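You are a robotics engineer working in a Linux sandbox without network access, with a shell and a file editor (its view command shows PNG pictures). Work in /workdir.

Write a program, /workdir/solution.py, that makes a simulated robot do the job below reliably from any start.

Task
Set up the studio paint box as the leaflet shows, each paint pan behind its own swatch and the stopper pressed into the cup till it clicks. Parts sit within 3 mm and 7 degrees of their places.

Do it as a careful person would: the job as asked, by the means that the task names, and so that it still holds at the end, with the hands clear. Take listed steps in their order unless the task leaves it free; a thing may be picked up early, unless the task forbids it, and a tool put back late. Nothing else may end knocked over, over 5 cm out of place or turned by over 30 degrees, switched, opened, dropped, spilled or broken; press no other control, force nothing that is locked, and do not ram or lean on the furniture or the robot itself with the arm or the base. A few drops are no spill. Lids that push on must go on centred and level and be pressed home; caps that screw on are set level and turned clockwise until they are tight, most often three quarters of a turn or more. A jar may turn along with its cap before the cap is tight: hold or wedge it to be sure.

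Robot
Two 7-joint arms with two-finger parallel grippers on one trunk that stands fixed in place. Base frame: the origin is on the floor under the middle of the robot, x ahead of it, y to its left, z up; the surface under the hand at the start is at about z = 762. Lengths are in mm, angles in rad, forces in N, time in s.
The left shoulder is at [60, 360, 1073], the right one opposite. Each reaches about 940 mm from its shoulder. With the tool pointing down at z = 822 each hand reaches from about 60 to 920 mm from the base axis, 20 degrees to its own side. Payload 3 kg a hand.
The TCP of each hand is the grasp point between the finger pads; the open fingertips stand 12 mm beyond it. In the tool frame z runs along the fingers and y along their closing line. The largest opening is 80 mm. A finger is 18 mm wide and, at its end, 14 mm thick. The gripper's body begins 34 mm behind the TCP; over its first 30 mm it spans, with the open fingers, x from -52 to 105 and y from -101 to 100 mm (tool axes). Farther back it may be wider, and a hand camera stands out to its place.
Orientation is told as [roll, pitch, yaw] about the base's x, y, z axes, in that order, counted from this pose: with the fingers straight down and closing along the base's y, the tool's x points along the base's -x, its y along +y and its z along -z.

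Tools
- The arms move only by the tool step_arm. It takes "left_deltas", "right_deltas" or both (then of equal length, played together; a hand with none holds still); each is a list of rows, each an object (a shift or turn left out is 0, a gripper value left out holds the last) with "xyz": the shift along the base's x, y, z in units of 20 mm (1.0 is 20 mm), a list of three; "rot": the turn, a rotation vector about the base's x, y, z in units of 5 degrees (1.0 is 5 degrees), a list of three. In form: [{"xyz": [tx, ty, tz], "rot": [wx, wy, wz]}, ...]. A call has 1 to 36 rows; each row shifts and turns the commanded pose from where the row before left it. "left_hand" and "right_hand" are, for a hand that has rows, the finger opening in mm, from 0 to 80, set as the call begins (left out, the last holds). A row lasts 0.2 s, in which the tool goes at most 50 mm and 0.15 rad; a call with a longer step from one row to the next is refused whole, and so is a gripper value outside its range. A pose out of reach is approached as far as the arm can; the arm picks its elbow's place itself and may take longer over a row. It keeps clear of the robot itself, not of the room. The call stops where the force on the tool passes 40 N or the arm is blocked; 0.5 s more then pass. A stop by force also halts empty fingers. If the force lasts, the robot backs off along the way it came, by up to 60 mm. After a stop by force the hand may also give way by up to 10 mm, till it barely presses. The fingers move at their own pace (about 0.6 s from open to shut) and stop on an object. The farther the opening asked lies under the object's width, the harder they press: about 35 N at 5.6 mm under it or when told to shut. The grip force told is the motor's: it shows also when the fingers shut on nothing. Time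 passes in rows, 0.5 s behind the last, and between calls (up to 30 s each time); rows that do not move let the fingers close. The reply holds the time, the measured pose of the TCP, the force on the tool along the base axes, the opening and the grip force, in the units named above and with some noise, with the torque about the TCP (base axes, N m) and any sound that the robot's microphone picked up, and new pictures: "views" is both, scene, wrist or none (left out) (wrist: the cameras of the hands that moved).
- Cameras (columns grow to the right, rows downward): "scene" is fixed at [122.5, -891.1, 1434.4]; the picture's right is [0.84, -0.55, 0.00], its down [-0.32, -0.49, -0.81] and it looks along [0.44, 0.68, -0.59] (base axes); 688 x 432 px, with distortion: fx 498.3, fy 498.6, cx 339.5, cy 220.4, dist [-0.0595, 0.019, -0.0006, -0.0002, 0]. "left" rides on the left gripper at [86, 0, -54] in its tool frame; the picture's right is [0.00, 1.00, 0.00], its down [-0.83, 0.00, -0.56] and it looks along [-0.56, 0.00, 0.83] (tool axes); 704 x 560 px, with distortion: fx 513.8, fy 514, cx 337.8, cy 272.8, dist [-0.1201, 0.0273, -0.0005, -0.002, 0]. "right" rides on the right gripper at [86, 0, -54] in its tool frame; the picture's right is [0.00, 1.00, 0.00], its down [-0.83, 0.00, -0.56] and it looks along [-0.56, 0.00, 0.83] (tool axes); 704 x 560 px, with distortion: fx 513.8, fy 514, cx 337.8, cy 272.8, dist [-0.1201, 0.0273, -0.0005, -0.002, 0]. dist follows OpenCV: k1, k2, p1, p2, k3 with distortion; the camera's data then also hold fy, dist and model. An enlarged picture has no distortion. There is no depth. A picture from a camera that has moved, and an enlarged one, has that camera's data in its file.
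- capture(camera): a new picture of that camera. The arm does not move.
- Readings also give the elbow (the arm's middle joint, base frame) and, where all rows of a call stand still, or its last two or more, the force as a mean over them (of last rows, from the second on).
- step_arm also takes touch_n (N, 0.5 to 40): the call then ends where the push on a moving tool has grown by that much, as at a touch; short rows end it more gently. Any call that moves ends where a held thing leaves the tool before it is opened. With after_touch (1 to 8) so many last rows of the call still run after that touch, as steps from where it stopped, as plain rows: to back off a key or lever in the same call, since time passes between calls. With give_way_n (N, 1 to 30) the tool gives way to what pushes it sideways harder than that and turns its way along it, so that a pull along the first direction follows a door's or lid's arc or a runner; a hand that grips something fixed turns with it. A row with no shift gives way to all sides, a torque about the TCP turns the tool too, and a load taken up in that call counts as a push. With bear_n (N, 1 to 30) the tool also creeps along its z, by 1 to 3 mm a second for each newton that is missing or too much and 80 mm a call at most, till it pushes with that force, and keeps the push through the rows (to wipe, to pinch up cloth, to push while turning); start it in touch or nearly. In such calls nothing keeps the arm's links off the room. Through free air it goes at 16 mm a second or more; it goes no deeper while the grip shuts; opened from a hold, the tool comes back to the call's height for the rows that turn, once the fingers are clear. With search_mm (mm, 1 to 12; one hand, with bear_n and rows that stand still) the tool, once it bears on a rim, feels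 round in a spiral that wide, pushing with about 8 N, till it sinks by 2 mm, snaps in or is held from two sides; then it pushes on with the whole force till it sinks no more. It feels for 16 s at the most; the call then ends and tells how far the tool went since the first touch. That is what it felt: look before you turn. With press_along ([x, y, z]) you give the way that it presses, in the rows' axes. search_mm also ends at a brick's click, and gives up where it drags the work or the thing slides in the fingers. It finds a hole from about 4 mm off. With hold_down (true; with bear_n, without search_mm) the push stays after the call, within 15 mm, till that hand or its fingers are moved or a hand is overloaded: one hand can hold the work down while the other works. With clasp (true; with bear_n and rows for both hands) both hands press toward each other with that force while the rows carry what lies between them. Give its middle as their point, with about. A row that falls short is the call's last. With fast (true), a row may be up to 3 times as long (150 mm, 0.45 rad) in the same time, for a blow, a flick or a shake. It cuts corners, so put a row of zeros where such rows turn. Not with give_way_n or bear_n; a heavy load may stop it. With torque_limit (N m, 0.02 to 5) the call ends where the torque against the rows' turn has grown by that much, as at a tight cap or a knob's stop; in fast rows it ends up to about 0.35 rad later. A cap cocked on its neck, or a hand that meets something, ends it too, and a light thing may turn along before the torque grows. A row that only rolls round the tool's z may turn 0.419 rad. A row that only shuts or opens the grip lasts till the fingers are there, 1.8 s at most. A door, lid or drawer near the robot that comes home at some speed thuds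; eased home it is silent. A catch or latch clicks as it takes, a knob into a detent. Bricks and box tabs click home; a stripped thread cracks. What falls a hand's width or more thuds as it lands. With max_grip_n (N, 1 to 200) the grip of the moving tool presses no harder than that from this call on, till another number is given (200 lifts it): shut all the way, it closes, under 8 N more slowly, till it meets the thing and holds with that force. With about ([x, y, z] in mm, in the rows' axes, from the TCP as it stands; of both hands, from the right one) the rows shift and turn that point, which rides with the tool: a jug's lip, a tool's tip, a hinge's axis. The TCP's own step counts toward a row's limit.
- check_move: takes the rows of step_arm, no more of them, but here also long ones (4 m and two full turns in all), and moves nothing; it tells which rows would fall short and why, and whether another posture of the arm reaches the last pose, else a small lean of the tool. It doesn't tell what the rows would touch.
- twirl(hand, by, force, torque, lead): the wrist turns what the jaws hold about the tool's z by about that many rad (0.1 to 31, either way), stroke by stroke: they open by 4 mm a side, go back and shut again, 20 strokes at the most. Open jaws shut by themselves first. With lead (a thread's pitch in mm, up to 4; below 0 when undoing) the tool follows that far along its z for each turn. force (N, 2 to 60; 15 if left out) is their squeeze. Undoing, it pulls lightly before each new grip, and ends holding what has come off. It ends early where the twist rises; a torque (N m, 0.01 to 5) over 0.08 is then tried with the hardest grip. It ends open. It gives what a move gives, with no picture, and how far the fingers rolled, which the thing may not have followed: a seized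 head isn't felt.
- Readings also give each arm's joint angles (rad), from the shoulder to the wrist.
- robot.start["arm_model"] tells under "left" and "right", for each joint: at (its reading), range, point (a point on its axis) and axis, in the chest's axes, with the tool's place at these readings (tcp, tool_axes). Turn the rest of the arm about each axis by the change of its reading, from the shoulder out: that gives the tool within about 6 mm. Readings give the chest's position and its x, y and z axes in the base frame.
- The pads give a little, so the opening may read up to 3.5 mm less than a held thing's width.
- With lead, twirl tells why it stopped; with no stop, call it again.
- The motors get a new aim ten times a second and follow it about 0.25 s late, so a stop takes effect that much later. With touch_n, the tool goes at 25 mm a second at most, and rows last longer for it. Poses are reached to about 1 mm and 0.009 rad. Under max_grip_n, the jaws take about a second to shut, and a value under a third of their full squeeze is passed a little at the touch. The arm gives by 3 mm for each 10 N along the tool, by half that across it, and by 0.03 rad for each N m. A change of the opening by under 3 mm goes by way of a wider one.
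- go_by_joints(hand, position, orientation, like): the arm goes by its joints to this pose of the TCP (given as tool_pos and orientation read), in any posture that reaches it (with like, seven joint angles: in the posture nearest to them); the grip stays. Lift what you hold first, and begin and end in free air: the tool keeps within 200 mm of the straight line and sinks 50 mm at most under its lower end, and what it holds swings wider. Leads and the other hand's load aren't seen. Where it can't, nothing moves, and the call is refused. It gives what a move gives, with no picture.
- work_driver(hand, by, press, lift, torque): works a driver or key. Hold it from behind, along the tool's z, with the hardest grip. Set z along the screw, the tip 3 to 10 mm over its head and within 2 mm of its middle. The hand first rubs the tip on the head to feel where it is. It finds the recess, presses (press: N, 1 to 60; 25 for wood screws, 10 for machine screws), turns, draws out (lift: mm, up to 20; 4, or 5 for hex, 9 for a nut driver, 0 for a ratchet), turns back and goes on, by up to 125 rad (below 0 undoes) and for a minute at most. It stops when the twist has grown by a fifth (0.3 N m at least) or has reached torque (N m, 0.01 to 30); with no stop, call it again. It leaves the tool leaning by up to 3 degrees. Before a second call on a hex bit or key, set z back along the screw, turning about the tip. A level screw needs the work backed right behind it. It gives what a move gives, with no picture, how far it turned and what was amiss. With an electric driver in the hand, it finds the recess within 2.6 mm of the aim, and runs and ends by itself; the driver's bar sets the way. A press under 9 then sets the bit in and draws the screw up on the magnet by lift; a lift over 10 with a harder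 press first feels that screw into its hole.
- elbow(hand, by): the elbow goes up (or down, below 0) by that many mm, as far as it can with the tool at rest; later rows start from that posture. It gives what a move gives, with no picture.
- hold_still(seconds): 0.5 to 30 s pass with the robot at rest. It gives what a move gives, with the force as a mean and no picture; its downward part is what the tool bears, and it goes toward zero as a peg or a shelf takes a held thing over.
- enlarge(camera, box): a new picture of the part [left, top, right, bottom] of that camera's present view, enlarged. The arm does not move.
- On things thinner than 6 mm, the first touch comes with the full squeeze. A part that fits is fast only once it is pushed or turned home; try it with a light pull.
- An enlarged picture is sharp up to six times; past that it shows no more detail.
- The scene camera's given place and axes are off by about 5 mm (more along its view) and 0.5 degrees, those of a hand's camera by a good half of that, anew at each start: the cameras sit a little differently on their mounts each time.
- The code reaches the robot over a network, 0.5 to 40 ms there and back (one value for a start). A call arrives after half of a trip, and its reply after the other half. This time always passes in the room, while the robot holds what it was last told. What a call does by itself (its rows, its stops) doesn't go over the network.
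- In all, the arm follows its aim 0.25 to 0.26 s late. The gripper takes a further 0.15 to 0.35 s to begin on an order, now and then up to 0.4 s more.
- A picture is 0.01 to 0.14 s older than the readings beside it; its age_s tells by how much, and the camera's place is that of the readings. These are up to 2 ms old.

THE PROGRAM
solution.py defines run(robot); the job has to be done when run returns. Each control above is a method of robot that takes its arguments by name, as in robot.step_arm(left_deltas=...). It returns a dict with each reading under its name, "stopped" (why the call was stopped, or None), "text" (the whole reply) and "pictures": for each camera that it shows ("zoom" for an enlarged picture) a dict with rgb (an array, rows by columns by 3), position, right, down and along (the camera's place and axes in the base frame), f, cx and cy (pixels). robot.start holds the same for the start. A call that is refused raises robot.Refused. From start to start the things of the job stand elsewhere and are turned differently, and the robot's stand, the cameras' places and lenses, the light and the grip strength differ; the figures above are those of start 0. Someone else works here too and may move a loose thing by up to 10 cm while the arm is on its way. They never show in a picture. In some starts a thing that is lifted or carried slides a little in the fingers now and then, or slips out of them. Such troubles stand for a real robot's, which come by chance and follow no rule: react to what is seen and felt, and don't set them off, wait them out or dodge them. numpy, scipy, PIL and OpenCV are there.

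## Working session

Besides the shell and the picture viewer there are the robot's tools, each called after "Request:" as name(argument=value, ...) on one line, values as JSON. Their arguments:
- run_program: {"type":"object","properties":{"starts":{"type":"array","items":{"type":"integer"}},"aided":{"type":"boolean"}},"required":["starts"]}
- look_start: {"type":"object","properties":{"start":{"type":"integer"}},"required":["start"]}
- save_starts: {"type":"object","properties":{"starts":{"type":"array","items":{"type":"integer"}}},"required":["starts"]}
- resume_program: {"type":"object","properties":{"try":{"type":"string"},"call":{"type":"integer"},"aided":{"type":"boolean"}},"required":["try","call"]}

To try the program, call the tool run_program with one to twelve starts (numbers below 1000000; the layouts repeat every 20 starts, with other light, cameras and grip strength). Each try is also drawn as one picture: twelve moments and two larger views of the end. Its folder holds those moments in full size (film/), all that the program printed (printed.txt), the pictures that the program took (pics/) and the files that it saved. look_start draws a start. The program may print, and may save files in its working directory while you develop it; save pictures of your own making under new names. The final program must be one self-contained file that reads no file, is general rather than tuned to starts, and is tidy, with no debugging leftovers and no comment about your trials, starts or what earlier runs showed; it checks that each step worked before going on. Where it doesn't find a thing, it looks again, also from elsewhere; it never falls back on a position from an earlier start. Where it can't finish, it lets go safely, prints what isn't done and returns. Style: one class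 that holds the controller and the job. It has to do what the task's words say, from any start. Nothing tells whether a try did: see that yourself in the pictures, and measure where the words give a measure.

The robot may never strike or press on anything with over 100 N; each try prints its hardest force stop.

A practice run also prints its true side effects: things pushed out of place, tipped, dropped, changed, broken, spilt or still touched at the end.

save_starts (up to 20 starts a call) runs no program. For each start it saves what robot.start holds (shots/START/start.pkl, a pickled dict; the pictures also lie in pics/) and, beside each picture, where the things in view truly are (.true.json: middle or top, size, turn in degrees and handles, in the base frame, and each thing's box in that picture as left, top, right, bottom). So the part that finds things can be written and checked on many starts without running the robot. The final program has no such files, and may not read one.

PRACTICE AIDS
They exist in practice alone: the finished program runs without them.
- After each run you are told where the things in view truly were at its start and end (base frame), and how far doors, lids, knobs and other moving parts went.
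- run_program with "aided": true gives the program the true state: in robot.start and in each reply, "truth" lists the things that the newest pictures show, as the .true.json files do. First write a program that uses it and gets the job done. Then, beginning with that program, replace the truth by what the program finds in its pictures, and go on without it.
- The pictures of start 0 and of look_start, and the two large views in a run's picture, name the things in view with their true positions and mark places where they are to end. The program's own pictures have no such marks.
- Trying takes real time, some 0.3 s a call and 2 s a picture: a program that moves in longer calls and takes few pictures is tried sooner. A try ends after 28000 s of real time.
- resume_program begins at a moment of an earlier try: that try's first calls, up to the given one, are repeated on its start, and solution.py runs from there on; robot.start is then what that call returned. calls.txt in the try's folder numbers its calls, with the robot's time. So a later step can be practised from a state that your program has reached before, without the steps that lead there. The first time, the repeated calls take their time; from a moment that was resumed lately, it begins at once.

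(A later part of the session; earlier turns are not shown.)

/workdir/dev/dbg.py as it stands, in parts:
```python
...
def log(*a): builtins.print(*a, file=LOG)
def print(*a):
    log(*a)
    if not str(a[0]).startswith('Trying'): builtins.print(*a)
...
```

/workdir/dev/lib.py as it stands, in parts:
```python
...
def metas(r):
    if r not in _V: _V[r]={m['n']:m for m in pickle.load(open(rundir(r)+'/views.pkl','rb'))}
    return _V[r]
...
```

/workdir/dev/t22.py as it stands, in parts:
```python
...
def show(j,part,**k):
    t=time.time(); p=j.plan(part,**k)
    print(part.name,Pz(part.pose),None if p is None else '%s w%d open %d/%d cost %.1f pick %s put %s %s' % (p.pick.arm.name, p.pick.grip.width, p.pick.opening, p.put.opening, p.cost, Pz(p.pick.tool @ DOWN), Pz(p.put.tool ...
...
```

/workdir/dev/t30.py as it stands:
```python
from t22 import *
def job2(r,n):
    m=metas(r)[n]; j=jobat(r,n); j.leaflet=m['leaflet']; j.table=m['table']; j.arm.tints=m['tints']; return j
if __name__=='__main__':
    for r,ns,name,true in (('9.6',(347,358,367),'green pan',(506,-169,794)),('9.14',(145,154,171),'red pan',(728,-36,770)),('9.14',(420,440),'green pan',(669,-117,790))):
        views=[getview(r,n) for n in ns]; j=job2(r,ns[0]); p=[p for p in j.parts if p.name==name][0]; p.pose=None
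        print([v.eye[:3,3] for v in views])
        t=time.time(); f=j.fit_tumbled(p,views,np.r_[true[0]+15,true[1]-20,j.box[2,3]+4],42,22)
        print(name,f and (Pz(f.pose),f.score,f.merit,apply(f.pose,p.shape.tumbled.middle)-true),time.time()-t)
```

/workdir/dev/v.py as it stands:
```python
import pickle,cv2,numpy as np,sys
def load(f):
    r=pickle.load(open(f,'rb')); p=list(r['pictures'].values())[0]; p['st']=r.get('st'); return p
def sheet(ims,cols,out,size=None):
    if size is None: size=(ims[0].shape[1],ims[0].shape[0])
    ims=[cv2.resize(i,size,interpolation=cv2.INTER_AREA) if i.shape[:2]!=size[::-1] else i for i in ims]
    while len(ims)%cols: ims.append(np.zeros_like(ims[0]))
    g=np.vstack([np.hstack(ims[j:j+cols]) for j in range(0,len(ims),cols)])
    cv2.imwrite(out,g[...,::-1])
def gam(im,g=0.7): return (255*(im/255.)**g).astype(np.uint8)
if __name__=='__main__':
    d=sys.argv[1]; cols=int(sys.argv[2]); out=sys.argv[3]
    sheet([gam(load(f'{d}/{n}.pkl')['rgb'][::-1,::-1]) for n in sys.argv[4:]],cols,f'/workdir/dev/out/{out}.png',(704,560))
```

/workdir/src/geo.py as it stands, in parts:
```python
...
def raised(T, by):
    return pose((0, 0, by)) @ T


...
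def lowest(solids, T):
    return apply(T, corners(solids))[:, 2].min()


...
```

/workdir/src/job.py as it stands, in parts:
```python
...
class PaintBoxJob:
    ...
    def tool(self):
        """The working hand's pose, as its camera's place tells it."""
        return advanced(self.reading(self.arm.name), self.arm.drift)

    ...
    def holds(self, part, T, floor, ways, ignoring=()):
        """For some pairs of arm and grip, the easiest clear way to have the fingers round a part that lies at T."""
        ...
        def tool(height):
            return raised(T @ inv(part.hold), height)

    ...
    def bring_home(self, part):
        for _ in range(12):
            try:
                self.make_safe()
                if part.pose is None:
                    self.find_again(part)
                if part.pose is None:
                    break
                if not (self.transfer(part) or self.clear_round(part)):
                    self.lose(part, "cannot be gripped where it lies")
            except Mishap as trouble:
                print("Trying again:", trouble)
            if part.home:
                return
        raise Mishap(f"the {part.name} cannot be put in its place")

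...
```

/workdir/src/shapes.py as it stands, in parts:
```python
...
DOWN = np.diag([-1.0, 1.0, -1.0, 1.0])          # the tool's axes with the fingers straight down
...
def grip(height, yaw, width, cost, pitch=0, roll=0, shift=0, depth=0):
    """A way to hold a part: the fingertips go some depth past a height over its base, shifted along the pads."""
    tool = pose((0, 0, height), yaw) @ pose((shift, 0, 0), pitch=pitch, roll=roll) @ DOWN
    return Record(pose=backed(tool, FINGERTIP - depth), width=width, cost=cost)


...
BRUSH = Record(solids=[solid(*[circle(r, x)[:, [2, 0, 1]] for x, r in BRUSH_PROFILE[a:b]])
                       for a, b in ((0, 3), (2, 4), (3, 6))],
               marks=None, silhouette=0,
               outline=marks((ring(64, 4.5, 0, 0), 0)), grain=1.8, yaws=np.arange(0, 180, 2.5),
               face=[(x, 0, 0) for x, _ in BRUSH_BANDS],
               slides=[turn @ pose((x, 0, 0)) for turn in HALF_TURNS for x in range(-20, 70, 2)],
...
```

Request:
run_program(starts=[103,114,118,119,112,106,110,109], aided=true)

```text
start 103: the program ran to its end; ended at 910 s after 494 calls; force stops 0; side effects: none; picture: runs/010_start103/film.png
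truly, at the start (base frame, mm): studio paint box middle [635.0, -189.0, 781.0], turned -90.0 degrees; yellow paint pan middle [609.0, -446.0, 778.0], turned -87.0 degrees; orange paint pan middle [609.0, 66.0, 778.0], turned -92.0 degrees; red paint pan middle [675.0, 12.0, 778.0], turned -90.0 degrees; pink paint pan middle [609.0, 174.0, 778.0], turned -95.0 degrees; purple paint pan middle [627.0, -548.0, 778.0], turned -128.0 degrees; blue paint pan middle [675.0, 120.0, 778.0], turned -93.0 degrees; teal paint pan middle [609.0, 12.0, 778.0], turned -85.0 degrees; green paint pan middle [609.0, -500.0, 778.0], turned -91.0 degrees; beige paint pan middle [675.0, 66.0, 778.0], turned -86.0 degrees; brown paint pan middle [609.0, -392.0, 778.0], turned -94.0 degrees; black paint pan middle [609.0, 120.0, 778.0], turned -88.0 degrees; white paint pan middle [675.0, 174.0, 778.0], turned -89.0 degrees; mixing dish middle [843.0, -560.0, 771.0], turned -94.0 degrees; water cup middle [702.0, -483.0, 789.0], turned -90.0 degrees; studio paintbrush middle [735.0, 90.0, 782.0], turned 180.0 degrees
truly, at the end (base frame, mm): studio paint box middle [635.0, -189.0, 781.0], turned -90.0 degrees; yellow paint pan middle [653.0, -72.0, 786.0], turned -91.0 degrees; orange paint pan middle [653.0, -104.0, 786.0], turned 90.0 degrees; red paint pan middle [653.0, -134.0, 786.0], turned -90.0 degrees; pink paint pan middle [653.0, -166.0, 786.0], turned -90.0 degrees; purple paint pan middle [653.0, -197.0, 786.0], turned -90.0 degrees; blue paint pan middle [654.0, -227.0, 786.0], turned -90.0 degrees; teal paint pan middle [589.0, -72.0, 785.0], turned -90.0 degrees; beige paint pan middle [590.0, -134.0, 785.0], turned -90.0 degrees; brown paint pan middle [589.0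, -165.0, 785.0], turned -90.0 degrees; black paint pan middle [590.0, -196.0, 785.0], turned -90.0 degrees; white paint pan middle [589.0, -227.0, 785.0], turned -91.0 degrees; mixing dish middle [585.0, -287.0, 785.0], turned 90.0 degrees; water cup middle [653.0, -286.0, 796.0], turned -80.0 degrees; studio paintbrush middle [735.0, 90.0, 782.0], turned 180.0 degrees; cup stopper middle [652.0, -287.0, 822.0], turned -16.0 degrees
Cannot go on: the stopper cannot be put in its place
Not done: stopper, brush

start 114: the program ran to its end; ended at 1482 s after 738 calls; force stops 0; side effects: none; picture: runs/010_start114/film.png
truly, at the start (base frame, mm): studio paint box middle [712.0, -202.0, 781.0], turned -92.0 degrees; yellow paint pan middle [659.0, -446.0, 778.0], turned -87.0 degrees; orange paint pan middle [659.0, 66.0, 778.0], turned -92.0 degrees; red paint pan middle [725.0, 12.0, 778.0], turned -90.0 degrees; pink paint pan middle [659.0, 174.0, 778.0], turned -95.0 degrees; purple paint pan middle [675.0, -554.0, 778.0], turned -1.0 degrees; blue paint pan middle [725.0, 120.0, 778.0], turned -93.0 degrees; teal paint pan middle [659.0, 12.0, 778.0], turned -85.0 degrees; green paint pan middle [659.0, -500.0, 778.0], turned -91.0 degrees; beige paint pan middle [725.0, 66.0, 778.0], turned -86.0 degrees; brown paint pan middle [659.0, -392.0, 778.0], turned -94.0 degrees; black paint pan middle [659.0, 120.0, 778.0], turned -88.0 degrees; white paint pan middle [725.0, 174.0, 778.0], turned -89.0 degrees; mixing dish middle [840.0, -556.0, 775.0], turned -22.0 degrees; water cup middle [752.0, -483.0, 789.0], turned -90.0 degrees; studio paintbrush middle [785.0, 90.0, 782.0], turned 180.0 degrees
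truly, at the end (base frame, mm): studio paint box middle [715.0, -202.0, 781.0], turned -93.0 degrees; yellow paint pan middle [739.0, -87.0, 787.0], turned -93.0 degrees; orange paint pan middle [738.0, -118.0, 787.0], turned -93.0 degrees; red paint pan middle [736.0, -149.0, 787.0], turned -93.0 degrees; pink paint pan middle [734.0, -180.0, 787.0], turned -93.0 degrees; purple paint pan middle [733.0, -211.0, 787.0], turned 87.0 degrees; blue paint pan middle [730.0, -243.0, 787.0], turned -93.0 degrees; teal paint pan middle [676.0, -84.0, 787.0], turned -93.0 degrees; green paint pan middle [674.0, -115.0, 787.0], turned -93.0 degrees; beige paint pan middle [672.0, -145.0, 787.0], turned -93.0 degrees; brown paint pan middle [670.0, -177.0, 787.0], turned -93.0 degrees; black paint pan middle [669.0, -207.0, 787.0], turned -93.0 degrees; white paint pan middle [667.0, -239.0, 787.0], turned -94.0 degrees; mixing dish middle [660.0, -298.0, 787.0], turned 87.0 degrees; water cup middle [727.0, -302.0, 797.0], turned -78.0 degrees; studio paintbrush middle [787.0, -168.0, 799.0], turned 177.0 degrees
The paint box is set up.

start 118: the program ran to its end; ended at 848 s after 546 calls; force stops 0; side effects: none; picture: runs/010_start118/film.png
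truly, at the start (base frame, mm): studio paint box middle [638.0, -185.0, 781.0], turned -88.0 degrees; yellow paint pan middle [609.0, -446.0, 778.0], turned -87.0 degrees; orange paint pan middle [609.0, 66.0, 778.0], turned -92.0 degrees; red paint pan middle [675.0, 12.0, 778.0], turned -90.0 degrees; pink paint pan middle [609.0, 174.0, 778.0], turned -95.0 degrees; purple paint pan middle [609.0, -554.0, 778.0], turned -95.0 degrees; blue paint pan middle [675.0, 120.0, 778.0], turned -93.0 degrees; teal paint pan middle [609.0, 12.0, 778.0], turned -85.0 degrees; green paint pan middle [599.0, -506.0, 778.0], turned 180.0 degrees; beige paint pan middle [675.0, 66.0, 778.0], turned -86.0 degrees; brown paint pan middle [609.0, -392.0, 778.0], turned -94.0 degrees; black paint pan middle [609.0, 120.0, 778.0], turned -88.0 degrees; white paint pan middle [675.0, 174.0, 778.0], turned -89.0 degrees; mixing dish middle [700.0, -383.0, 779.0], turned -145.0 degrees; water cup middle [702.0, -483.0, 789.0], turned -90.0 degrees; studio paintbrush middle [735.0, 90.0, 782.0], turned -180.0 degrees
truly, at the end (base frame, mm): studio paint box middle [640.0, -185.0, 781.0], turned -87.0 degrees; yellow paint pan middle [652.0, -68.0, 786.0], turned -87.0 degrees; orange paint pan middle [653.0, -99.0, 786.0], turned -87.0 degrees; red paint pan middle [655.0, -130.0, 786.0], turned -87.0 degrees; pink paint pan middle [657.0, -161.0, 786.0], turned -87.0 degrees; purple paint pan middle [658.0, -192.0, 786.0], turned -87.0 degrees; blue paint pan middle [660.0, -223.0, 786.0], turned -87.0 degrees; teal paint pan middle [587.0, -71.0, 785.0], turned -87.0 degrees; green paint pan middle [590.0, -102.0, 785.0], turned -87.0 degrees; beige paint pan middle [591.0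, -133.0, 785.0], turned -87.0 degrees; brown paint pan middle [593.0, -165.0, 785.0], turned -87.0 degrees; black paint pan middle [594.0, -195.0, 785.0], turned -87.0 degrees; white paint pan middle [596.0, -226.0, 785.0], turned -87.0 degrees; mixing dish middle [594.0, -285.0, 785.0], turned -87.0 degrees; water cup middle [663.0, -281.0, 797.0], turned -77.0 degrees; studio paintbrush middle [765.0, -121.0, 767.0], turned -1.0 degrees
Cannot go on: the brush cannot be put in its place
Not done: brush

start 119: the program ran to its end; ended at 854 s after 488 calls; force stops 0; side effects: none; picture: runs/010_start119/film.png
truly, at the start (base frame, mm): studio paint box middle [648.0, -135.0, 781.0], turned -91.0 degrees; yellow paint pan middle [609.0, -396.0, 778.0], turned -87.0 degrees; orange paint pan middle [609.0, 116.0, 778.0], turned -92.0 degrees; red paint pan middle [675.0, 62.0, 778.0], turned -90.0 degrees; pink paint pan middle [609.0, 224.0, 778.0], turned -95.0 degrees; purple paint pan middle [609.0, -504.0, 778.0], turned -95.0 degrees; blue paint pan middle [675.0, 170.0, 778.0], turned -93.0 degrees; teal paint pan middle [609.0, 62.0, 778.0], turned -85.0 degrees; green paint pan middle [609.0, -450.0, 778.0], turned -91.0 degrees; beige paint pan middle [687.0, 122.0, 778.0], turned -165.0 degrees; brown paint pan middle [609.0, -342.0, 778.0], turned -94.0 degrees; black paint pan middle [609.0, 170.0, 778.0], turned -88.0 degrees; white paint pan middle [675.0, 224.0, 778.0], turned -89.0 degrees; mixing dish middle [704.0, -338.0, 779.0], turned -144.0 degrees; water cup middle [702.0, -433.0, 789.0], turned -90.0 degrees; studio paintbrush middle [735.0, 140.0, 782.0], turned 180.0 degrees
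truly, at the end (base frame, mm): studio paint box middle [648.0, -135.0, 782.0], turned -91.0 degrees; yellow paint pan middle [668.0, -20.0, 788.0], turned -91.0 degrees; orange paint pan middle [667.0, -50.0, 787.0], turned -91.0 degrees; red paint pan middle [666.0, -81.0, 787.0], turned -91.0 degrees; pink paint pan middle [666.0, -113.0, 787.0], turned -91.0 degrees; purple paint pan middle [665.0, -144.0, 787.0], turned -91.0 degrees; blue paint pan middle [665.0, -174.0, 787.0], turned -91.0 degrees; teal paint pan middle [603.0, -19.0, 786.0], turned -91.0 degrees; green paint pan middle [604.0, -49.0, 786.0], turned -91.0 degrees; beige paint pan middle [602.0, -80.0, 786.0], turned 89.0 degrees; brown paint pan middle [602.0, -111.0, 786.0], turned -91.0 degrees; black paint pan middle [601.0, -142.0, 786.0], turned -91.0 degrees; white paint pan middle [601.0, -173.0, 785.0], turned -92.0 degrees; mixing dish middle [596.0, -233.0, 785.0], turned -92.0 degrees; water cup middle [664.0, -233.0, 797.0], turned -83.0 degrees; studio paintbrush middle [701.0, -26.0, 792.0], turned 172.0 degrees
Cannot go on: the brush cannot be put in its place
Not done: brush

start 112: the program ran to its end; ended at 1276 s after 693 calls; force stops 0; side effects: none; picture: runs/010_start112/film.png
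truly, at the start (base frame, mm): studio paint box middle [589.0, -251.0, 781.0], turned -88.0 degrees; yellow paint pan middle [579.0, -498.0, 778.0], turned 93.0 degrees; orange paint pan middle [559.0, 16.0, 778.0], turned -92.0 degrees; red paint pan middle [625.0, -38.0, 778.0], turned -90.0 degrees; pink paint pan middle [559.0, 124.0, 778.0], turned -95.0 degrees; purple paint pan middle [559.0, -604.0, 778.0], turned -95.0 degrees; blue paint pan middle [625.0, 70.0, 778.0], turned -93.0 degrees; teal paint pan middle [559.0, -38.0, 778.0], turned -85.0 degrees; green paint pan middle [559.0, -550.0, 778.0], turned -91.0 degrees; beige paint pan middle [625.0, 16.0, 778.0], turned -86.0 degrees; brown paint pan middle [559.0, -442.0, 778.0], turned -94.0 degrees; black paint pan middle [559.0, 70.0, 778.0], turned -88.0 degrees; white paint pan middle [625.0, 124.0, 778.0], turned -89.0 degrees; mixing dish middle [668.0, -454.0, 779.0], turned 81.0 degrees; water cup middle [652.0, -533.0, 789.0], turned -90.0 degrees; studio paintbrush middle [685.0, 40.0, 782.0], turned -180.0 degrees
truly, at the end (base frame, mm): studio paint box middle [589.0, -251.0, 781.0], turned -88.0 degrees; yellow paint pan middle [604.0, -135.0, 786.0], turned 92.0 degrees; orange paint pan middle [604.0, -165.0, 786.0], turned -88.0 degrees; red paint pan middle [605.0, -197.0, 786.0], turned -88.0 degrees; pink paint pan middle [606.0, -228.0, 786.0], turned -88.0 degrees; purple paint pan middle [607.0, -258.0, 786.0], turned 92.0 degrees; blue paint pan middle [608.0, -289.0, 786.0], turned -88.0 degrees; teal paint pan middle [540.0, -136.0, 785.0], turned -89.0 degrees; green paint pan middle [541.0, -168.0, 785.0], turned -88.0 degrees; beige paint pan middle [541.0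, -199.0, 785.0], turned -89.0 degrees; brown paint pan middle [543.0, -229.0, 785.0], turned -88.0 degrees; black paint pan middle [543.0, -260.0, 785.0], turned -88.0 degrees; white paint pan middle [544.0, -292.0, 785.0], turned -88.0 degrees; mixing dish middle [542.0, -350.0, 785.0], turned 91.0 degrees; water cup middle [610.0, -349.0, 797.0], turned -73.0 degrees; studio paintbrush middle [657.0, -210.0, 799.0], turned 2.0 degrees
The paint box is set up.

start 106: the program ran to its end; ended at 1478 s after 595 calls; force stops 0; side effects: none; picture: runs/010_start106/film.png
truly, at the start (base frame, mm): studio paint box middle [567.0, -190.0, 781.0], turned -90.0 degrees; yellow paint pan middle [509.0, -446.0, 778.0], turned -87.0 degrees; orange paint pan middle [509.0, 66.0, 778.0], turned -92.0 degrees; red paint pan middle [575.0, -4.0, 778.0], turned -118.0 degrees; pink paint pan middle [509.0, 174.0, 778.0], turned -95.0 degrees; purple paint pan middle [509.0, -554.0, 778.0], turned -95.0 degrees; blue paint pan middle [575.0, 120.0, 778.0], turned -93.0 degrees; teal paint pan middle [509.0, 12.0, 778.0], turned -85.0 degrees; green paint pan middle [516.0, -496.0, 778.0], turned -41.0 degrees; beige paint pan middle [575.0, 66.0, 778.0], turned -86.0 degrees; brown paint pan middle [509.0, -392.0, 778.0], turned -94.0 degrees; black paint pan middle [509.0, 120.0, 778.0], turned -88.0 degrees; white paint pan middle [575.0, 174.0, 778.0], turned -89.0 degrees; mixing dish middle [594.0, -383.0, 779.0], turned 54.0 degrees; water cup middle [622.0, -477.0, 789.0], turned -12.0 degrees; studio paintbrush middle [635.0, 90.0, 782.0], turned 180.0 degrees
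truly, at the end (base frame, mm): studio paint box middle [567.0, -190.0, 781.0], turned -90.0 degrees; yellow paint pan middle [585.0, -74.0, 787.0], turned -90.0 degrees; orange paint pan middle [585.0, -105.0, 787.0], turned -90.0 degrees; red paint pan middle [585.0, -136.0, 787.0], turned -90.0 degrees; pink paint pan middle [585.0, -168.0, 787.0], turned -90.0 degrees; purple paint pan middle [585.0, -198.0, 787.0], turned 90.0 degrees; blue paint pan middle [585.0, -229.0, 787.0], turned -90.0 degrees; teal paint pan middle [521.0, -74.0, 787.0], turned -90.0 degrees; green paint pan middle [521.0, -105.0, 787.0], turned 90.0 degrees; beige paint pan middle [521.0, -136.0, 787.0], turned -90.0 degrees; brown paint pan middle [520.0, -167.0, 786.0], turned -90.0 degrees; black paint pan middle [521.0, -198.0, 787.0], turned -90.0 degrees; white paint pan middle [550.0, -155.0, 805.0], turned -176.0 degrees; mixing dish middle [594.0, -383.0, 779.0], turned 54.0 degrees; water cup middle [622.0, -477.0, 789.0], turned -12.0 degrees; studio paintbrush middle [635.0, 90.0, 782.0], turned 180.0 degrees
Cannot go on: the white pan cannot be put in its place
Not done: white pan, dish, cup, stopper, brush

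start 110: the program ran to its end; ended at 1095 s after 571 calls; force stops 0; side effects: none; picture: runs/010_start110/film.png
truly, at the start (base frame, mm): studio paint box middle [708.0, -235.0, 781.0], turned -94.0 degrees; yellow paint pan middle [659.0, -496.0, 778.0], turned -87.0 degrees; orange paint pan middle [659.0, 16.0, 778.0], turned -92.0 degrees; red paint pan middle [741.0, -41.0, 778.0], turned -79.0 degrees; pink paint pan middle [659.0, 124.0, 778.0], turned -95.0 degrees; purple paint pan middle [659.0, -604.0, 778.0], turned -95.0 degrees; blue paint pan middle [725.0, 70.0, 778.0], turned -93.0 degrees; teal paint pan middle [670.0, -52.0, 778.0], turned 25.0 degrees; green paint pan middle [659.0, -550.0, 778.0], turned -91.0 degrees; beige paint pan middle [725.0, 16.0, 778.0], turned -86.0 degrees; brown paint pan middle [659.0, -442.0, 778.0], turned -94.0 degrees; black paint pan middle [659.0, 70.0, 778.0], turned -88.0 degrees; white paint pan middle [725.0, 124.0, 778.0], turned -89.0 degrees; mixing dish middle [740.0, -439.0, 779.0], turned -43.0 degrees; water cup middle [752.0, -533.0, 789.0], turned -90.0 degrees; studio paintbrush middle [785.0, 40.0, 782.0], turned -180.0 degrees
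truly, at the end (base frame, mm): studio paint box middle [708.0, -235.0, 781.0], turned -94.0 degrees; yellow paint pan middle [734.0, -121.0, 787.0], turned -94.0 degrees; orange paint pan middle [732.0, -152.0, 787.0], turned -94.0 degrees; red paint pan middle [730.0, -182.0, 787.0], turned -94.0 degrees; pink paint pan middle [728.0, -214.0, 787.0], turned -94.0 degrees; purple paint pan middle [725.0, -244.0, 787.0], turned -94.0 degrees; blue paint pan middle [723.0, -275.0, 787.0], turned -93.0 degrees; teal paint pan middle [670.0, -117.0, 787.0], turned 86.0 degrees; green paint pan middle [668.0, -147.0, 787.0], turned -94.0 degrees; beige paint pan middle [665.0, -179.0, 787.0], turned -94.0 degrees; brown paint pan middle [663.0, -209.0, 787.0], turned -94.0 degrees; black paint pan middle [662.0, -240.0, 787.0], turned -94.0 degrees; white paint pan middle [659.0, -271.0, 787.0], turned -94.0 degrees; mixing dish middle [651.0, -329.0, 787.0], turned 86.0 degrees; water cup middle [719.0, -335.0, 797.0], turned -83.0 degrees; studio paintbrush middle [785.0, 40.0, 782.0], turned -180.0 degrees
Cannot go on: the stopper cannot be put in its place
Not done: stopper, brush

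start 109: the program ran to its end; ended at 807 s after 501 calls; force stops 0; side effects: none; picture: runs/010_start109/film.png
truly, at the start (base frame, mm): studio paint box middle [606.0, -196.0, 781.0], turned -93.0 degrees; yellow paint pan middle [559.0, -446.0, 778.0], turned -87.0 degrees; orange paint pan middle [559.0, 66.0, 778.0], turned -92.0 degrees; red paint pan middle [643.0, -5.0, 778.0], turned -176.0 degrees; pink paint pan middle [559.0, 174.0, 778.0], turned -95.0 degrees; purple paint pan middle [559.0, -554.0, 778.0], turned -95.0 degrees; blue paint pan middle [641.0, 125.0, 778.0], turned 128.0 degrees; teal paint pan middle [559.0, 12.0, 778.0], turned -85.0 degrees; green paint pan middle [559.0, -500.0, 778.0], turned -91.0 degrees; beige paint pan middle [625.0, 66.0, 778.0], turned -86.0 degrees; brown paint pan middle [559.0, -392.0, 778.0], turned -94.0 degrees; black paint pan middle [559.0, 120.0, 778.0], turned -88.0 degrees; white paint pan middle [625.0, 174.0, 778.0], turned -89.0 degrees; mixing dish middle [655.0, -380.0, 779.0], turned -7.0 degrees; water cup middle [652.0, -483.0, 789.0], turned -90.0 degrees; studio paintbrush middle [685.0, 90.0, 782.0], turned 180.0 degrees
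truly, at the end (base frame, mm): studio paint box middle [605.0, -196.0, 781.0], turned -93.0 degrees; yellow paint pan middle [628.0, -81.0, 787.0], turned -93.0 degrees; orange paint pan middle [628.0, -112.0, 787.0], turned -93.0 degrees; red paint pan middle [626.0, -144.0, 787.0], turned -93.0 degrees; pink paint pan middle [625.0, -174.0, 787.0], turned -93.0 degrees; purple paint pan middle [623.0, -206.0, 787.0], turned -93.0 degrees; blue paint pan middle [621.0, -236.0, 787.0], turned 88.0 degrees; teal paint pan middle [565.0, -78.0, 787.0], turned -93.0 degrees; green paint pan middle [564.0, -109.0, 787.0], turned -93.0 degrees; beige paint pan middle [561.0, -140.0, 787.0], turned -92.0 degrees; brown paint pan middle [561.0, -171.0, 787.0], turned -93.0 degrees; black paint pan middle [559.0, -202.0, 787.0], turned -92.0 degrees; white paint pan middle [558.0, -233.0, 787.0], turned -94.0 degrees; mixing dish middle [552.0, -292.0, 787.0], turned 87.0 degrees; water cup middle [620.0, -295.0, 797.0], turned -52.0 degrees; studio paintbrush middle [677.0, -159.0, 798.0], turned -3.0 degrees
The paint box is set up.
```

```bash
cd /workdir; for s in 103 114 118 119 112 106 110 109; do echo "=== $s"; grep -E "DROP|Trying|UNWIND|RELAY|SEAT.*False|keeps" runs/010_start$s/log.txt | grep -v dropped | sed -E 's/ t[0-9]+ r[0-9]+\]/]/; s/ +plan (.*) (left|right) w.*RELAY/ plan \1 RELAY/; s/ [0-9.]+s$//; s/(DROP .*(rough|plain)).*/\1/' | cut -c1-150 | uniq -f1 | tr '\n' ';' | sed 's/Trying again://g'; echo; done
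```

```text
=== 103
[64] DROP yellow pan plain;[98] DROP orange pan rough;[149] DROP pink pan plain;[249] DROP beige pan rough;[335] DROP white pan plain;[363] plan dish RELAY t0;[386] DROP dish rough;[404] plan dish RELAY t15;[420]   UNWIND right [1.57, 0.86, -1.13, 2.2, 0.29, 1.23, -0.91] [-0.12, -0.48, -0.27, 2.73, -0.16, 0.88, -0.26] None (399.9 -500.2 999.9 y-0.0 t0.2);[466] DROP stopper plain;
=== 114
[82] DROP orange pan plain;[108] plan orange pan RELAY t105;[147] plan orange pan RELAY t30;[192] DROP red pan plain;[230] plan red pan RELAY t30; the hand does not come to its place;[240] plan red pan RELAY t30;[242]   UNWIND left [2.85, -1.54, -1.71, 1.27, -1.37, 1.22, -0.57] [-0.13, -0.48, -0.27, 2.73, -0.15, 0.87, -0.27] None (400.7 499.9 1000.2 y0.1 t0.4);[262]   UNWIND right [-1.9, -0.77, 2.45, 1.82, 0.67, 0.81, -0.31] [0.06, -0.51, -0.46, 2.73, -0.28, 0.9, -0.18] None (400.4 -499.5 1000.3 y0.2 t0.2);[279] plan pink pan RELAY t0;[333] plan blue pan RELAY t0;[408] DROP beige pan plain;[434] plan beige pan RELAY t90;[470] plan beige pan RELAY t15;[543] plan white pan RELAY t0;[579] plan dish RELAY t0;[637] DROP stopper plain;[672] plan brush RELAY t0;[692]   UNWIND right [2.74, -0.87, -2.1, 2.06, -1.04, 0.87, -0.26] [0.07, -0.51, -0.47, 2.73, -0.28, 0.9, -0.17] None (400.3 -500.0 1000.3 y-0.3 t0.1);[699] DROP brush plain;
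=== 118
[187] DROP teal pan plain; the black pan slipped out of the fingers;[299] DROP black pan plain;[403] DROP cup plain;[436] DROP stopper plain;[455] plan stopper RELAY t75;[474]   UNWIND right [-1.95, 0.26, 2.04, 2.26, -0.2, 1.35, 0.18] [-0.11, -0.48, -0.29, 2.73, -0.17, 0.88, -0.26] None (399.8 -500.2 1000.4 y-0.2 t0.2);[509] DROP brush plain; the brush cannot be gripped where it lies;
=== 119
[105] DROP red pan plain;[170] plan blue pan RELAY t0;[298] DROP white pan plain;[320] plan white pan RELAY t0;[359] DROP dish plain;[391] DROP cup plain;[452] DROP brush plain; the brush cannot be gripped where it lies;
=== 112
[86] DROP orange pan plain;[112] plan orange pan RELAY t120;[148] plan orange pan RELAY t15;[190] DROP red pan rough;[199]   UNWIND right [1.3, 0.52, -1.21, 1.82, 0.42, 1.49, -0.31] [-0.12, -0.48, -0.28, 2.73, -0.16, 0.88, -0.27] None (400.2 -499.9 1000.2 y0.2 t0.0); the red pan is not where it was;[259] DROP purple pan rough;[280] plan purple pan RELAY t60;[323] DROP blue pan rough;[343] plan blue pan RELAY t15;[358]   UNWIND right [-1.9, 0.55, 1.09, 2.82, -1.11, -0.05, -0.34] [-0.13, -0.47, -0.27, 2.73, -0.16, 0.88, -0.27] None (400.5 -500.4 1000.1 y0.1 t0.3;[464] DROP black pan plain;[531] plan dish RELAY t0;[607] DROP stopper plain;[653] DROP brush plain;
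=== 106
[66] DROP yellow pan plain;[92] plan yellow pan RELAY t60;[192] DROP purple pan rough;[199] plan purple pan RELAY t0;[278] DROP green pan plain;[359] DROP white pan rough; the white pan cannot be gripped where it lies;[470]   UNWIND right [1.55, 0.35, -1.24, 1.96, 0.28, 1.42, -0.23] [-0.13, -0.48, -0.27, 2.73, -0.16, 0.88, -0.27] None (400.3 -500.6 1000.0 y0.1 t0.1); the white pan cannot be gripped where it lies;
=== 110
[83] DROP orange pan rough;[124] plan orange pan RELAY t75;[138]   UNWIND right [-0.79, 0.74, 1.02, 2.32, -0.29, 0.32, -1.17] [0.13, -0.53, -0.54, 2.72, -0.33, 0.91, -0.13] None (400.1 -499.8 1000.0 y0.0 t0.2);[162] plan orange pan RELAY t15;[262] DROP blue pan rough;[288] plan blue pan RELAY t15;[414] plan white pan RELAY t0;[498] DROP cup plain;[543] DROP stopper plain;
=== 109
[119] DROP pink pan plain;[291] DROP black pan plain;[359] DROP dish rough;[402] DROP cup plain;[407]   UNWIND right [1.08, 0.38, -1.02, 1.84, 0.28, 1.45, -0.22] [0.59, -0.78, -0.98, 2.69, -0.71, 1.08, 0.16] None (399.3 -500.1 998.6 y-0.0 t0.2);[410]   UNWIND right [2.26, -0.67, -2.12, 2.12, -0.82, 0.81, -0.13] [0.58, -0.77, -0.96, 2.69, -0.7, 1.08, 0.15] None (399.5 -500.1 999.6 y0.1 t0.3);[427]   UNWIND right [2.22, -0.72, -2.08, 2.11, -0.86, 0.86, -0.33] [0.57, -0.76, -0.96, 2.69, -0.7, 1.08, 0.15] None (399.5 -499.6 999.5 y0.0 t0.1);[430]   UNWIND right [1.97, -0.86, -2.19, 1.87, -0.89, 0.92, -0.3] [0.54, -0.74, -0.93, 2.7, -0.67, 1.05, 0.13] None (400.0 -498.6 1000.3 y0.1 t0.4);[453]   UNWIND right [2.16, -0.77, -1.98, 2.1, -0.93, 0.94, -0.29] [0.14, -0.53, -0.54, 2.72, -0.33, 0.91, -0.13] None (399.7 -499.5 1000.0 y-0.2 t0.1;[462] DROP brush plain;
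```

```bash
cd /workdir; cat > dev/sec.sh <<'EOF'
#!/bin/bash
# sec.sh run_start pattern count [width]
f=$(ls -d /workdir/runs/$1*)/log.txt; n=$(grep -n "$2" $f | head -1 | cut -d: -f1); echo "######## $1 $2"
sed -n "$n,\$p" $f | grep -v -E "missing|scan |  box .* True" | head -$3 | sed -E 's/ t[0-9]+ r[0-9]+\]/]/; s/ +/ /g' | cut -c1-${4:-170}
EOF
chmod +x dev/sec.sh; dev/sec.sh 010_start103 "DROP stopper" 16; dev/sec.sh 010_start110 "DROP stopper" 14;  dev/sec.sh 010_start114 "DROP brush" 14; dev/sec.sh 010_start118 "DROP brush" 9;  dev/sec.sh 010_start119 "DROP brush" 9
```

```text
######## 010_start103 DROP stopper
[466] DROP stopper plain (651.5 -287.8 826.0 y45.4 t1.2) [0. 0. 0.]
Trying again: the stopper was dropped
[477] tumbled stopper pics 473 475 477 [ 651.5 -287.9] 42 None top 0.25 10s
[477] tumbled stopper pics 473 475 477 [ 651.5 -367.9] 42 None top 0.16 10s
[477] tumbled stopper pics 473 475 477 [ 651.5 -207.9] 42 None top 0.00 0s
[477] tumbled stopper pics 473 475 477 [ 571.5 -287.9] 42 None top 0.00 0s
[477] tumbled stopper pics 473 475 477 [ 571.5 -367.9] 42 None top 0.00 0s
[477] tumbled stopper pics 473 475 477 [ 571.5 -207.9] 42 None top 0.00 0s
[477] tumbled stopper pics 473 475 477 [ 731.5 -287.9] 42 None top 0.00 0s
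[477] tumbled stopper pics 473 475 477 [ 731.5 -367.9] 42 None top 0.37 10s
[477] tumbled stopper pics 473 475 477 [ 731.5 -207.9] 42 None top 0.00 0s
[487] tumbled stopper pics 483 485 487 [ 651.5 -117.9] 42 None top 0.00 0s
[487] tumbled stopper pics 483 485 487 [ 651.5 -197.9] 42 None top 0.00 0s
[487] tumbled stopper pics 483 485 487 [651.5 -37.9] 42 None top 0.00 0s
[487] tumbled stopper pics 483 485 487 [ 571.5 -117.9] 42 None top 0.37 10s
[487] tumbled stopper pics 483 485 487 [ 571.5 -197.9] 42 None top 0.00 0s
######## 010_start110 DROP stopper
[543] DROP stopper plain (720.3 -334.8 826.2 y41.2 t0.4) [0. 0. 0.]
Trying again: the stopper was dropped
[554] tumbled stopper pics 550 552 554 [ 720.3 -335.1] 42 None top 0.31 7s
[554] tumbled stopper pics 550 552 554 [ 720.3 -415.1] 42 None top 0.26 7s
[554] tumbled stopper pics 550 552 554 [ 720.3 -255.1] 42 None top 0.00 0s
[554] tumbled stopper pics 550 552 554 [ 640.3 -335.1] 42 None top 0.00 0s
[554] tumbled stopper pics 550 552 554 [ 640.3 -415.1] 42 None top 0.00 0s
[554] tumbled stopper pics 550 552 554 [ 640.3 -255.1] 42 None top 0.00 0s
[554] tumbled stopper pics 550 552 554 [ 800.3 -335.1] 42 None top 0.00 0s
[554] tumbled stopper pics 550 552 554 [ 800.3 -415.1] 42 None top 0.36 8s
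[554] tumbled stopper pics 550 552 554 [ 800.3 -255.1] 42 None top 0.00 0s
[564] tumbled stopper pics 560 562 564 [ 720.3 -165.1] 42 None top 0.00 0s
[564] tumbled stopper pics 560 562 564 [ 720.3 -245.1] 42 None top 0.00 0s
[564] tumbled stopper pics 560 562 564 [720.3 -85.1] 42 None top 0.40 8s
######## 010_start114 DROP brush
[699] DROP brush plain (654.7 -103.5 816.7 y-92.1 t5.7) [ 0. -12.2 -0.1]
Trying again: the brush was dropped
[704] see BRUSH brush (660.7 -112.4 799.0 y-92.0 t0.0) s0.98/0.98 v0.97 [-0.4 1.7 5.6] [(0.13, 'brush')]
[704] plan brush right w9 open 21/21 cost 7.7 pick (660.1 -98.3 806.9 y88.0 t8.0) put (783.0 -151.1 809.4 y87.7 t12.0) 0.2s
[706] see BRUSH brush (660.5 -112.2 799.3 y-92.1 t0.0) s1.00/1.00 v0.79 [-0.2 0.2 0.3] [(0.24, 'brush')]
[706] plan brush right w9 open 21/21 cost 7.7 pick (659.9 -98.1 807.2 y87.9 t8.0) put (783.0 -151.1 809.4 y87.7 t12.0) 0.3s
[709] shut 8.3 (658.7 -97.9 807.6 y87.9 t8.0) -0.2 0.7 right [0.51, 0.66, -0.1, 1.9, -0.01, 0.47, -1.09]
[715] in fingers fit (785.9 -166.9 813.4 y-93.1 t12.1) s1.00 v0.49 n1 moved [-0. -0.4 1. ] slid [ 0.3 -0. -1.4] [-0. -0.3 0.1] w 8.2
[717] lowered brush short 0.6 [ 1. -1.2] True [0.0, 0.3, -0.2]
[720] see BRUSH brush (787.6 -167.6 798.9 y-93.2 t11.8) s1.00/1.00 v0.67 [-0.4 -0.3 0. ] [(0.26, 'brush')]
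[720] SEAT brush True [1.5 0.6 0.6]
[723] see BRUSH brush (788.2 -167.5 798.0 y-93.1 t0.1) s1.00/1.00 v0.85 [ 1.2 -1. -0.4] [(0.12, 'brush')]
[723] SEAT brush True [ 1. 1.2 -0.4]
[724] see STOPPER stopper (727.8 -301.7 808.1 y-93.2 t0.1) s0.92/0.92 v0.54 [ 0.3 -0.4 -0.3] [(0.06, 'stopper')]
######## 010_start118 DROP brush
[509] DROP brush plain (716.0 -85.4 819.5 y-87.5 t7.0) [ 0. -29. 0.2]
Trying again: the brush was dropped
[515] see BRUSH brush (766.2 -119.9 766.5 y-91.3 t0.0) s1.00/1.00 v1.00 [ 3.6 1. -9.1] [(0.14, 'brush')]
[515] plan brush None 0.8s
[515] plan brush None 0.8s
Trying again: the brush cannot be gripped where it lies
[518] see BRUSH brush (766.0 -120.1 766.1 y-91.3 t0.0) s1.00/1.00 v0.99 [ 4. 1.3 -9.4] [(0.12, 'brush')]
[518] plan brush None 0.7s
[518] plan brush None 0.8s
######## 010_start119 DROP brush
[452] DROP brush plain (724.2 -8.7 819.6 y-90.5 t0.9) [ 0. -29.3 0.2]
Trying again: the brush was dropped
[457] see BRUSH brush (701.3 -26.1 790.2 y-99.6 t0.0) s0.92/0.92 v0.91 [ 1.3 -2.3 -2.8] [(0.11, 'brush')]
[457] plan brush None 2.1s
[457] plan brush None 2.3s
Trying again: the brush cannot be gripped where it lies
[460] see BRUSH brush (701.5 -26.3 790.4 y-99.6 t0.0) s0.91/0.93 v0.90 [ 0.2 -1.1 -2.6] [(0.13, 'brush')]
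[460] plan brush None 1.6s
[460] plan brush None 0.7s
```

```bash
cd /workdir; dev/sec.sh 010_start106 "DROP white" 60 | grep -v "see .* None" | head -24; dev/sec.sh 010_start118 "DROP stopper" 40 | grep -v "see .* None" | head -16; cat dev/sh.py
```

```text
######## 010_start106 DROP white
[359] DROP white pan rough (543.4 -71.3 832.7 y0.2 t44.9) [ -3.9 -28.8 -0. ]
Trying again: the white pan was dropped
[374] tumbled white pan pics 370 372 374 [ 536.9 -128.8] 42 (550.4 -164.4 804.6 y4.0 t89.5) s0.72 m0.55 v0.75 top 0.72 TRUE [550.0, -155.0, 805.0] t90 [-0.1 -0.8 -0.4] 9s
[374] tumbled white pan pics 370 372 374 [ 536.9 -208.8] 42 None top 0.51 TRUE [550.0, -155.0, 805.0] t90 9s
[374] tumbled white pan pics 370 372 374 [536.9 -48.8] 42 None top 0.43 TRUE [550.0, -155.0, 805.0] t90 10s
[374] tumbled white pan pics 370 372 374 [ 456.9 -128.8] 42 None top 0.54 TRUE [550.0, -155.0, 805.0] t90 10s
[374] tumbled white pan pics 370 372 374 [ 456.9 -208.8] 42 (500.6 -226.4 787.7 y-90.4 t129.0) s0.47 m0.44 v0.41 top 0.47 TRUE [550.0, -155.0, 805.0] t90 [-56.2 -71.4 -22
[374] tumbled white pan pics 370 372 374 [456.9 -48.8] 42 None top 0.43 TRUE [550.0, -155.0, 805.0] t90 12s
[374] tumbled white pan pics 370 372 374 [ 616.9 -128.8] 42 None top 0.28 TRUE [550.0, -155.0, 805.0] t90 12s
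[374] tumbled white pan pics 370 372 374 [ 616.9 -208.8] 42 None top 0.30 TRUE [550.0, -155.0, 805.0] t90 13s
[374] tumbled white pan pics 370 372 374 [616.9 -48.8] 42 None top 0.28 TRUE [550.0, -155.0, 805.0] t90 12s
[380] tumbled white pan pics 376 378 380 [ 549.9 -155.8] 8 (549.3 -146.7 804.6 y2.8 t87.8) s0.61 m0.59 v0.80 top 0.68 TRUE [550.0, -155.0, 805.0] t90 [-0.1 -0.3 -0.1] 12s
[380] plan white pan None 0.7s
[380] plan white pan None 1.0s
[380] plan white pan None 0.7s
[380] plan white pan None 1.0s
[380] plan white pan None 1.0s
Trying again: the white pan cannot be gripped where it lies
[394] tumbled white pan pics 390 392 394 [ 549.3 -146.7] 42 (550.6 -164.4 804.4 y3.7 t89.8) s0.73 m0.56 v0.75 top 0.73 TRUE [550.0, -155.0, 805.0] t90 [ 0. -0.8 -0.5] 9s
[394] tumbled white pan pics 390 392 394 [ 549.3 -226.7] 42 None top 0.54 TRUE [550.0, -155.0, 805.0] t90 11s
[394] tumbled white pan pics 390 392 394 [549.3 -66.7] 42 None top 0.34 TRUE [550.0, -155.0, 805.0] t90 12s
[394] tumbled white pan pics 390 392 394 [ 469.3 -146.7] 42 None top 0.50 TRUE [550.0, -155.0, 805.0] t90 9s
[394] tumbled white pan pics 390 392 394 [ 469.3 -226.7] 42 (500.6 -226.6 787.4 y-90.3 t124.1) s0.40 m0.36 v0.41 top 0.44 TRUE [550.0, -155.0, 805.0] t90 [-56.5 -71.6 -22
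######## 010_start118 DROP stopper
[436] DROP stopper plain (680.2 -368.3 823.3 y42.5 t1.0) [-5.9 29.1 1.4]
Trying again: the stopper was dropped
[449] tumbled stopper pics 445 447 449 [ 669.7 -312.4] 42 None top 0.00 0s
[449] tumbled stopper pics 445 447 449 [ 669.7 -392.4] 42 (681.0 -390.1 793.2 y-166.5 t134.2) s0.70 m0.63 v0.75 top 0.70 10s
[449] tumbled stopper pics 445 447 449 [ 669.7 -232.4] 42 None top 0.00 0s
[449] tumbled stopper pics 445 447 449 [ 589.7 -312.4] 42 None top 0.00 0s
[449] tumbled stopper pics 445 447 449 [ 589.7 -392.4] 42 None top 0.00 0s
[449] tumbled stopper pics 445 447 449 [ 589.7 -232.4] 42 None top 0.00 0s
[449] tumbled stopper pics 445 447 449 [ 749.7 -312.4] 42 None top 0.00 0s
[449] tumbled stopper pics 445 447 449 [ 749.7 -392.4] 42 None top 0.38 9s
[449] tumbled stopper pics 445 447 449 [ 749.7 -232.4] 42 None top 0.00 0s
[455] tumbled stopper pics 451 453 455 [ 679.3 -382.3] 8 (680.6 -389.8 793.4 y-166.1 t132.9) s0.74 m0.68 v0.79 top 0.74 8s
[455] plan stopper right w43 open 55/55 cost 26.5 pick (678.2 -380.0 792.8 y103.4 t28.0) put (513.5 -338.7 786.2 y33.0 t30.0) RELAY t75 9.3s
[462] shut 42.1 (677.3 -380.3 792.6 y103.1 t27.9) 0.7 0.2 right [0.23, 0.65, -0.21, 1.97, -0.72, 0.55, -1.12]
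[466] let go (507.8 -342.8 779.2 y32.6 t74.9) (512.7 -339.7 787.4 y32.7 t30.1) [-0.756, 0.574, 0.599, 2.705, -0.194, -0.417, -0.674]
# sh.py cols run:n[:k] ...   k = index of logged fit, 'a' all over .5, '-' none; default best
from lib import *
ims=[]
NM={p.name:[k for k in ('PAN','WHITE_PAN','DISH','CUP','STOPPER','BRUSH') if globals()[k] is p.shape][0] for p in parts_in_order()}
for a in sys.argv[2:]:
    r,n,*k=a.split(':'); v=getview(r,int(n)); L=v.m['log']
    L=[] if k in (['-'],['b']) or not L else [l for l in L if l[3]>.5] if k==['a'] else [L[int(k[0])]] if k else [max(L,key=lambda l:l[3])]
    if k==['b']: L=[(NM[n0]+'.tumbled',None,T,0) for n0,_,_,T in v.m['best'] if T is not None]
    ims.append(draw(v,[(eval(l[0]),l[2],'%s %.2f'%(l[0][:3],l[3])) for l in L],title=a))
sheet(ims,int(sys.argv[1]),'/workdir/dev/out/a.png',(704,560))
```

```bash
cd /workdir/dev; sed -i "s/for n0,_,_,T in v.m\['best'\]/for n0,_,_,_,_,_,T,_ in v.m['best']/" sh.py; python sh.py 2 10.114:720:- 10.114:723:- 10.112:$(python -c "
from lib import *
print([n for n,m in metas('10.112').items() if m['log'] and m['log'][0][0]=='BRUSH'][-1])"):- 10.106:380:b; python - <<'EOF'
import cv2
im=cv2.imread('/workdir/dev/out/a.png'); cv2.imwrite('/workdir/dev/out/a.png',cv2.resize(im,None,fx=.8,fy=.8,interpolation=cv2.INTER_AREA))
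EOF
```

```text
(no output)
```

View /workdir/dev/out/a.png

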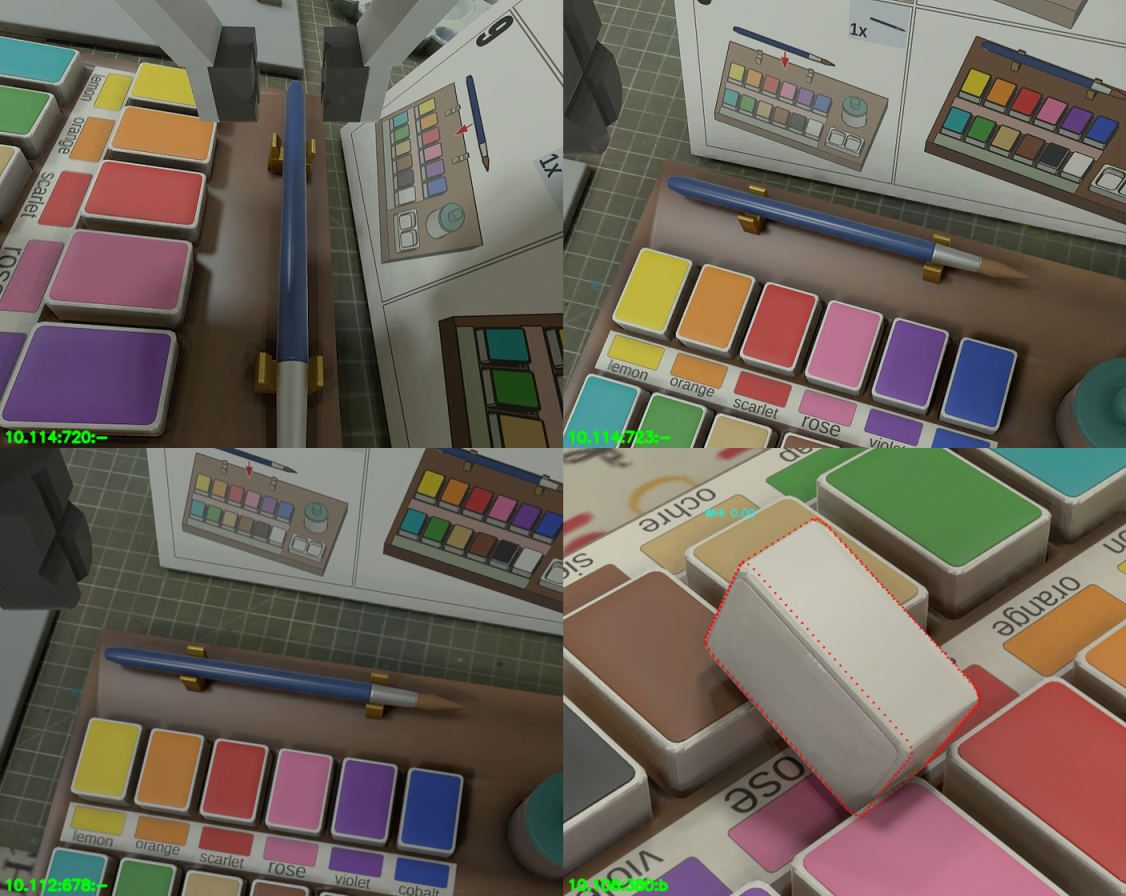

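```bash
cd /workdir/dev; cat > t32.py <<'EOF'
from t30 import *
def case(r,n,name):
    j=job2(r,n); p=[p for p in j.parts if p.name==name][0]; return j,p
def why(j,p):
    shape=p.shape; lying=p.pose; floor=min(lowest(shape.solids,lying),j.table+10)-1
    seat=raised(j.box@p.seat,3 if shape is BRUSH else .5)
    puts=j.holds(p,seat,j.table,product(j.arms,shape.grips)); picks=j.holds(p,lying,floor,product(j.arms,shape.grips+shape.spare_grips))
    print(p.name,Pz(lying),'puts',len(puts),'picks',len(picks),[(h.arm.name,h.grip.width,Pz(h.tool@DOWN)) for h in picks[:3]],'box',Pz(j.box),'leaflet',Pz(j.leaflet))
    return picks,puts
def nxt(r,n): return min(k for k in metas(r) if k>n)
if __name__=='__main__':
    j,p=case('10.106',380,'white pan'); p.pose=metas('10.106')[380]['best'][0][6]; why(j,p)
    for r,n in (('10.118',515),('10.119',457)):
        j,p=case(r,n,'brush'); p.pose=metas(r)[n]['log'][0][2]; why(j,p)
    j,p=case('9.15',689,'cup'); p.pose=metas('9.15')[689]['best'][0][3]; why(j,p); show(j,p)
EOF
python t32.py
```

```text
white pan (549.3 -146.7 804.6 y2.8 t87.8) puts 16 picks 0 [] box (567.0 -190.2 785.5 y-90.2 t0.2) leaflet (676.0 -279.3 764.5 y-91.4 t0.5)
brush (766.2 -119.9 766.5 y-91.3 t0.0) puts 4 picks 0 [] box (639.8 -184.6 785.4 y-87.0 t1.3) leaflet (766.9 -282.2 762.6 y-90.2 t0.1)
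brush (701.3 -26.1 790.2 y-99.6 t0.0) puts 4 picks 0 [] box (647.2 -135.0 785.6 y-91.0 t1.2) leaflet (772.6 -232.8 755.6 y-90.3 t0.3)
cup (545.1 -343.5 781.1 y-90.3 t90.0) puts 5 picks 0 [] box (561.2 -183.1 785.5 y-92.1 t0.1) leaflet (670.6 -279.5 762.3 y-89.1 t0.7)
cup (545.1 -343.5 781.1 y-90.3 t90.0) None 0.3s
```

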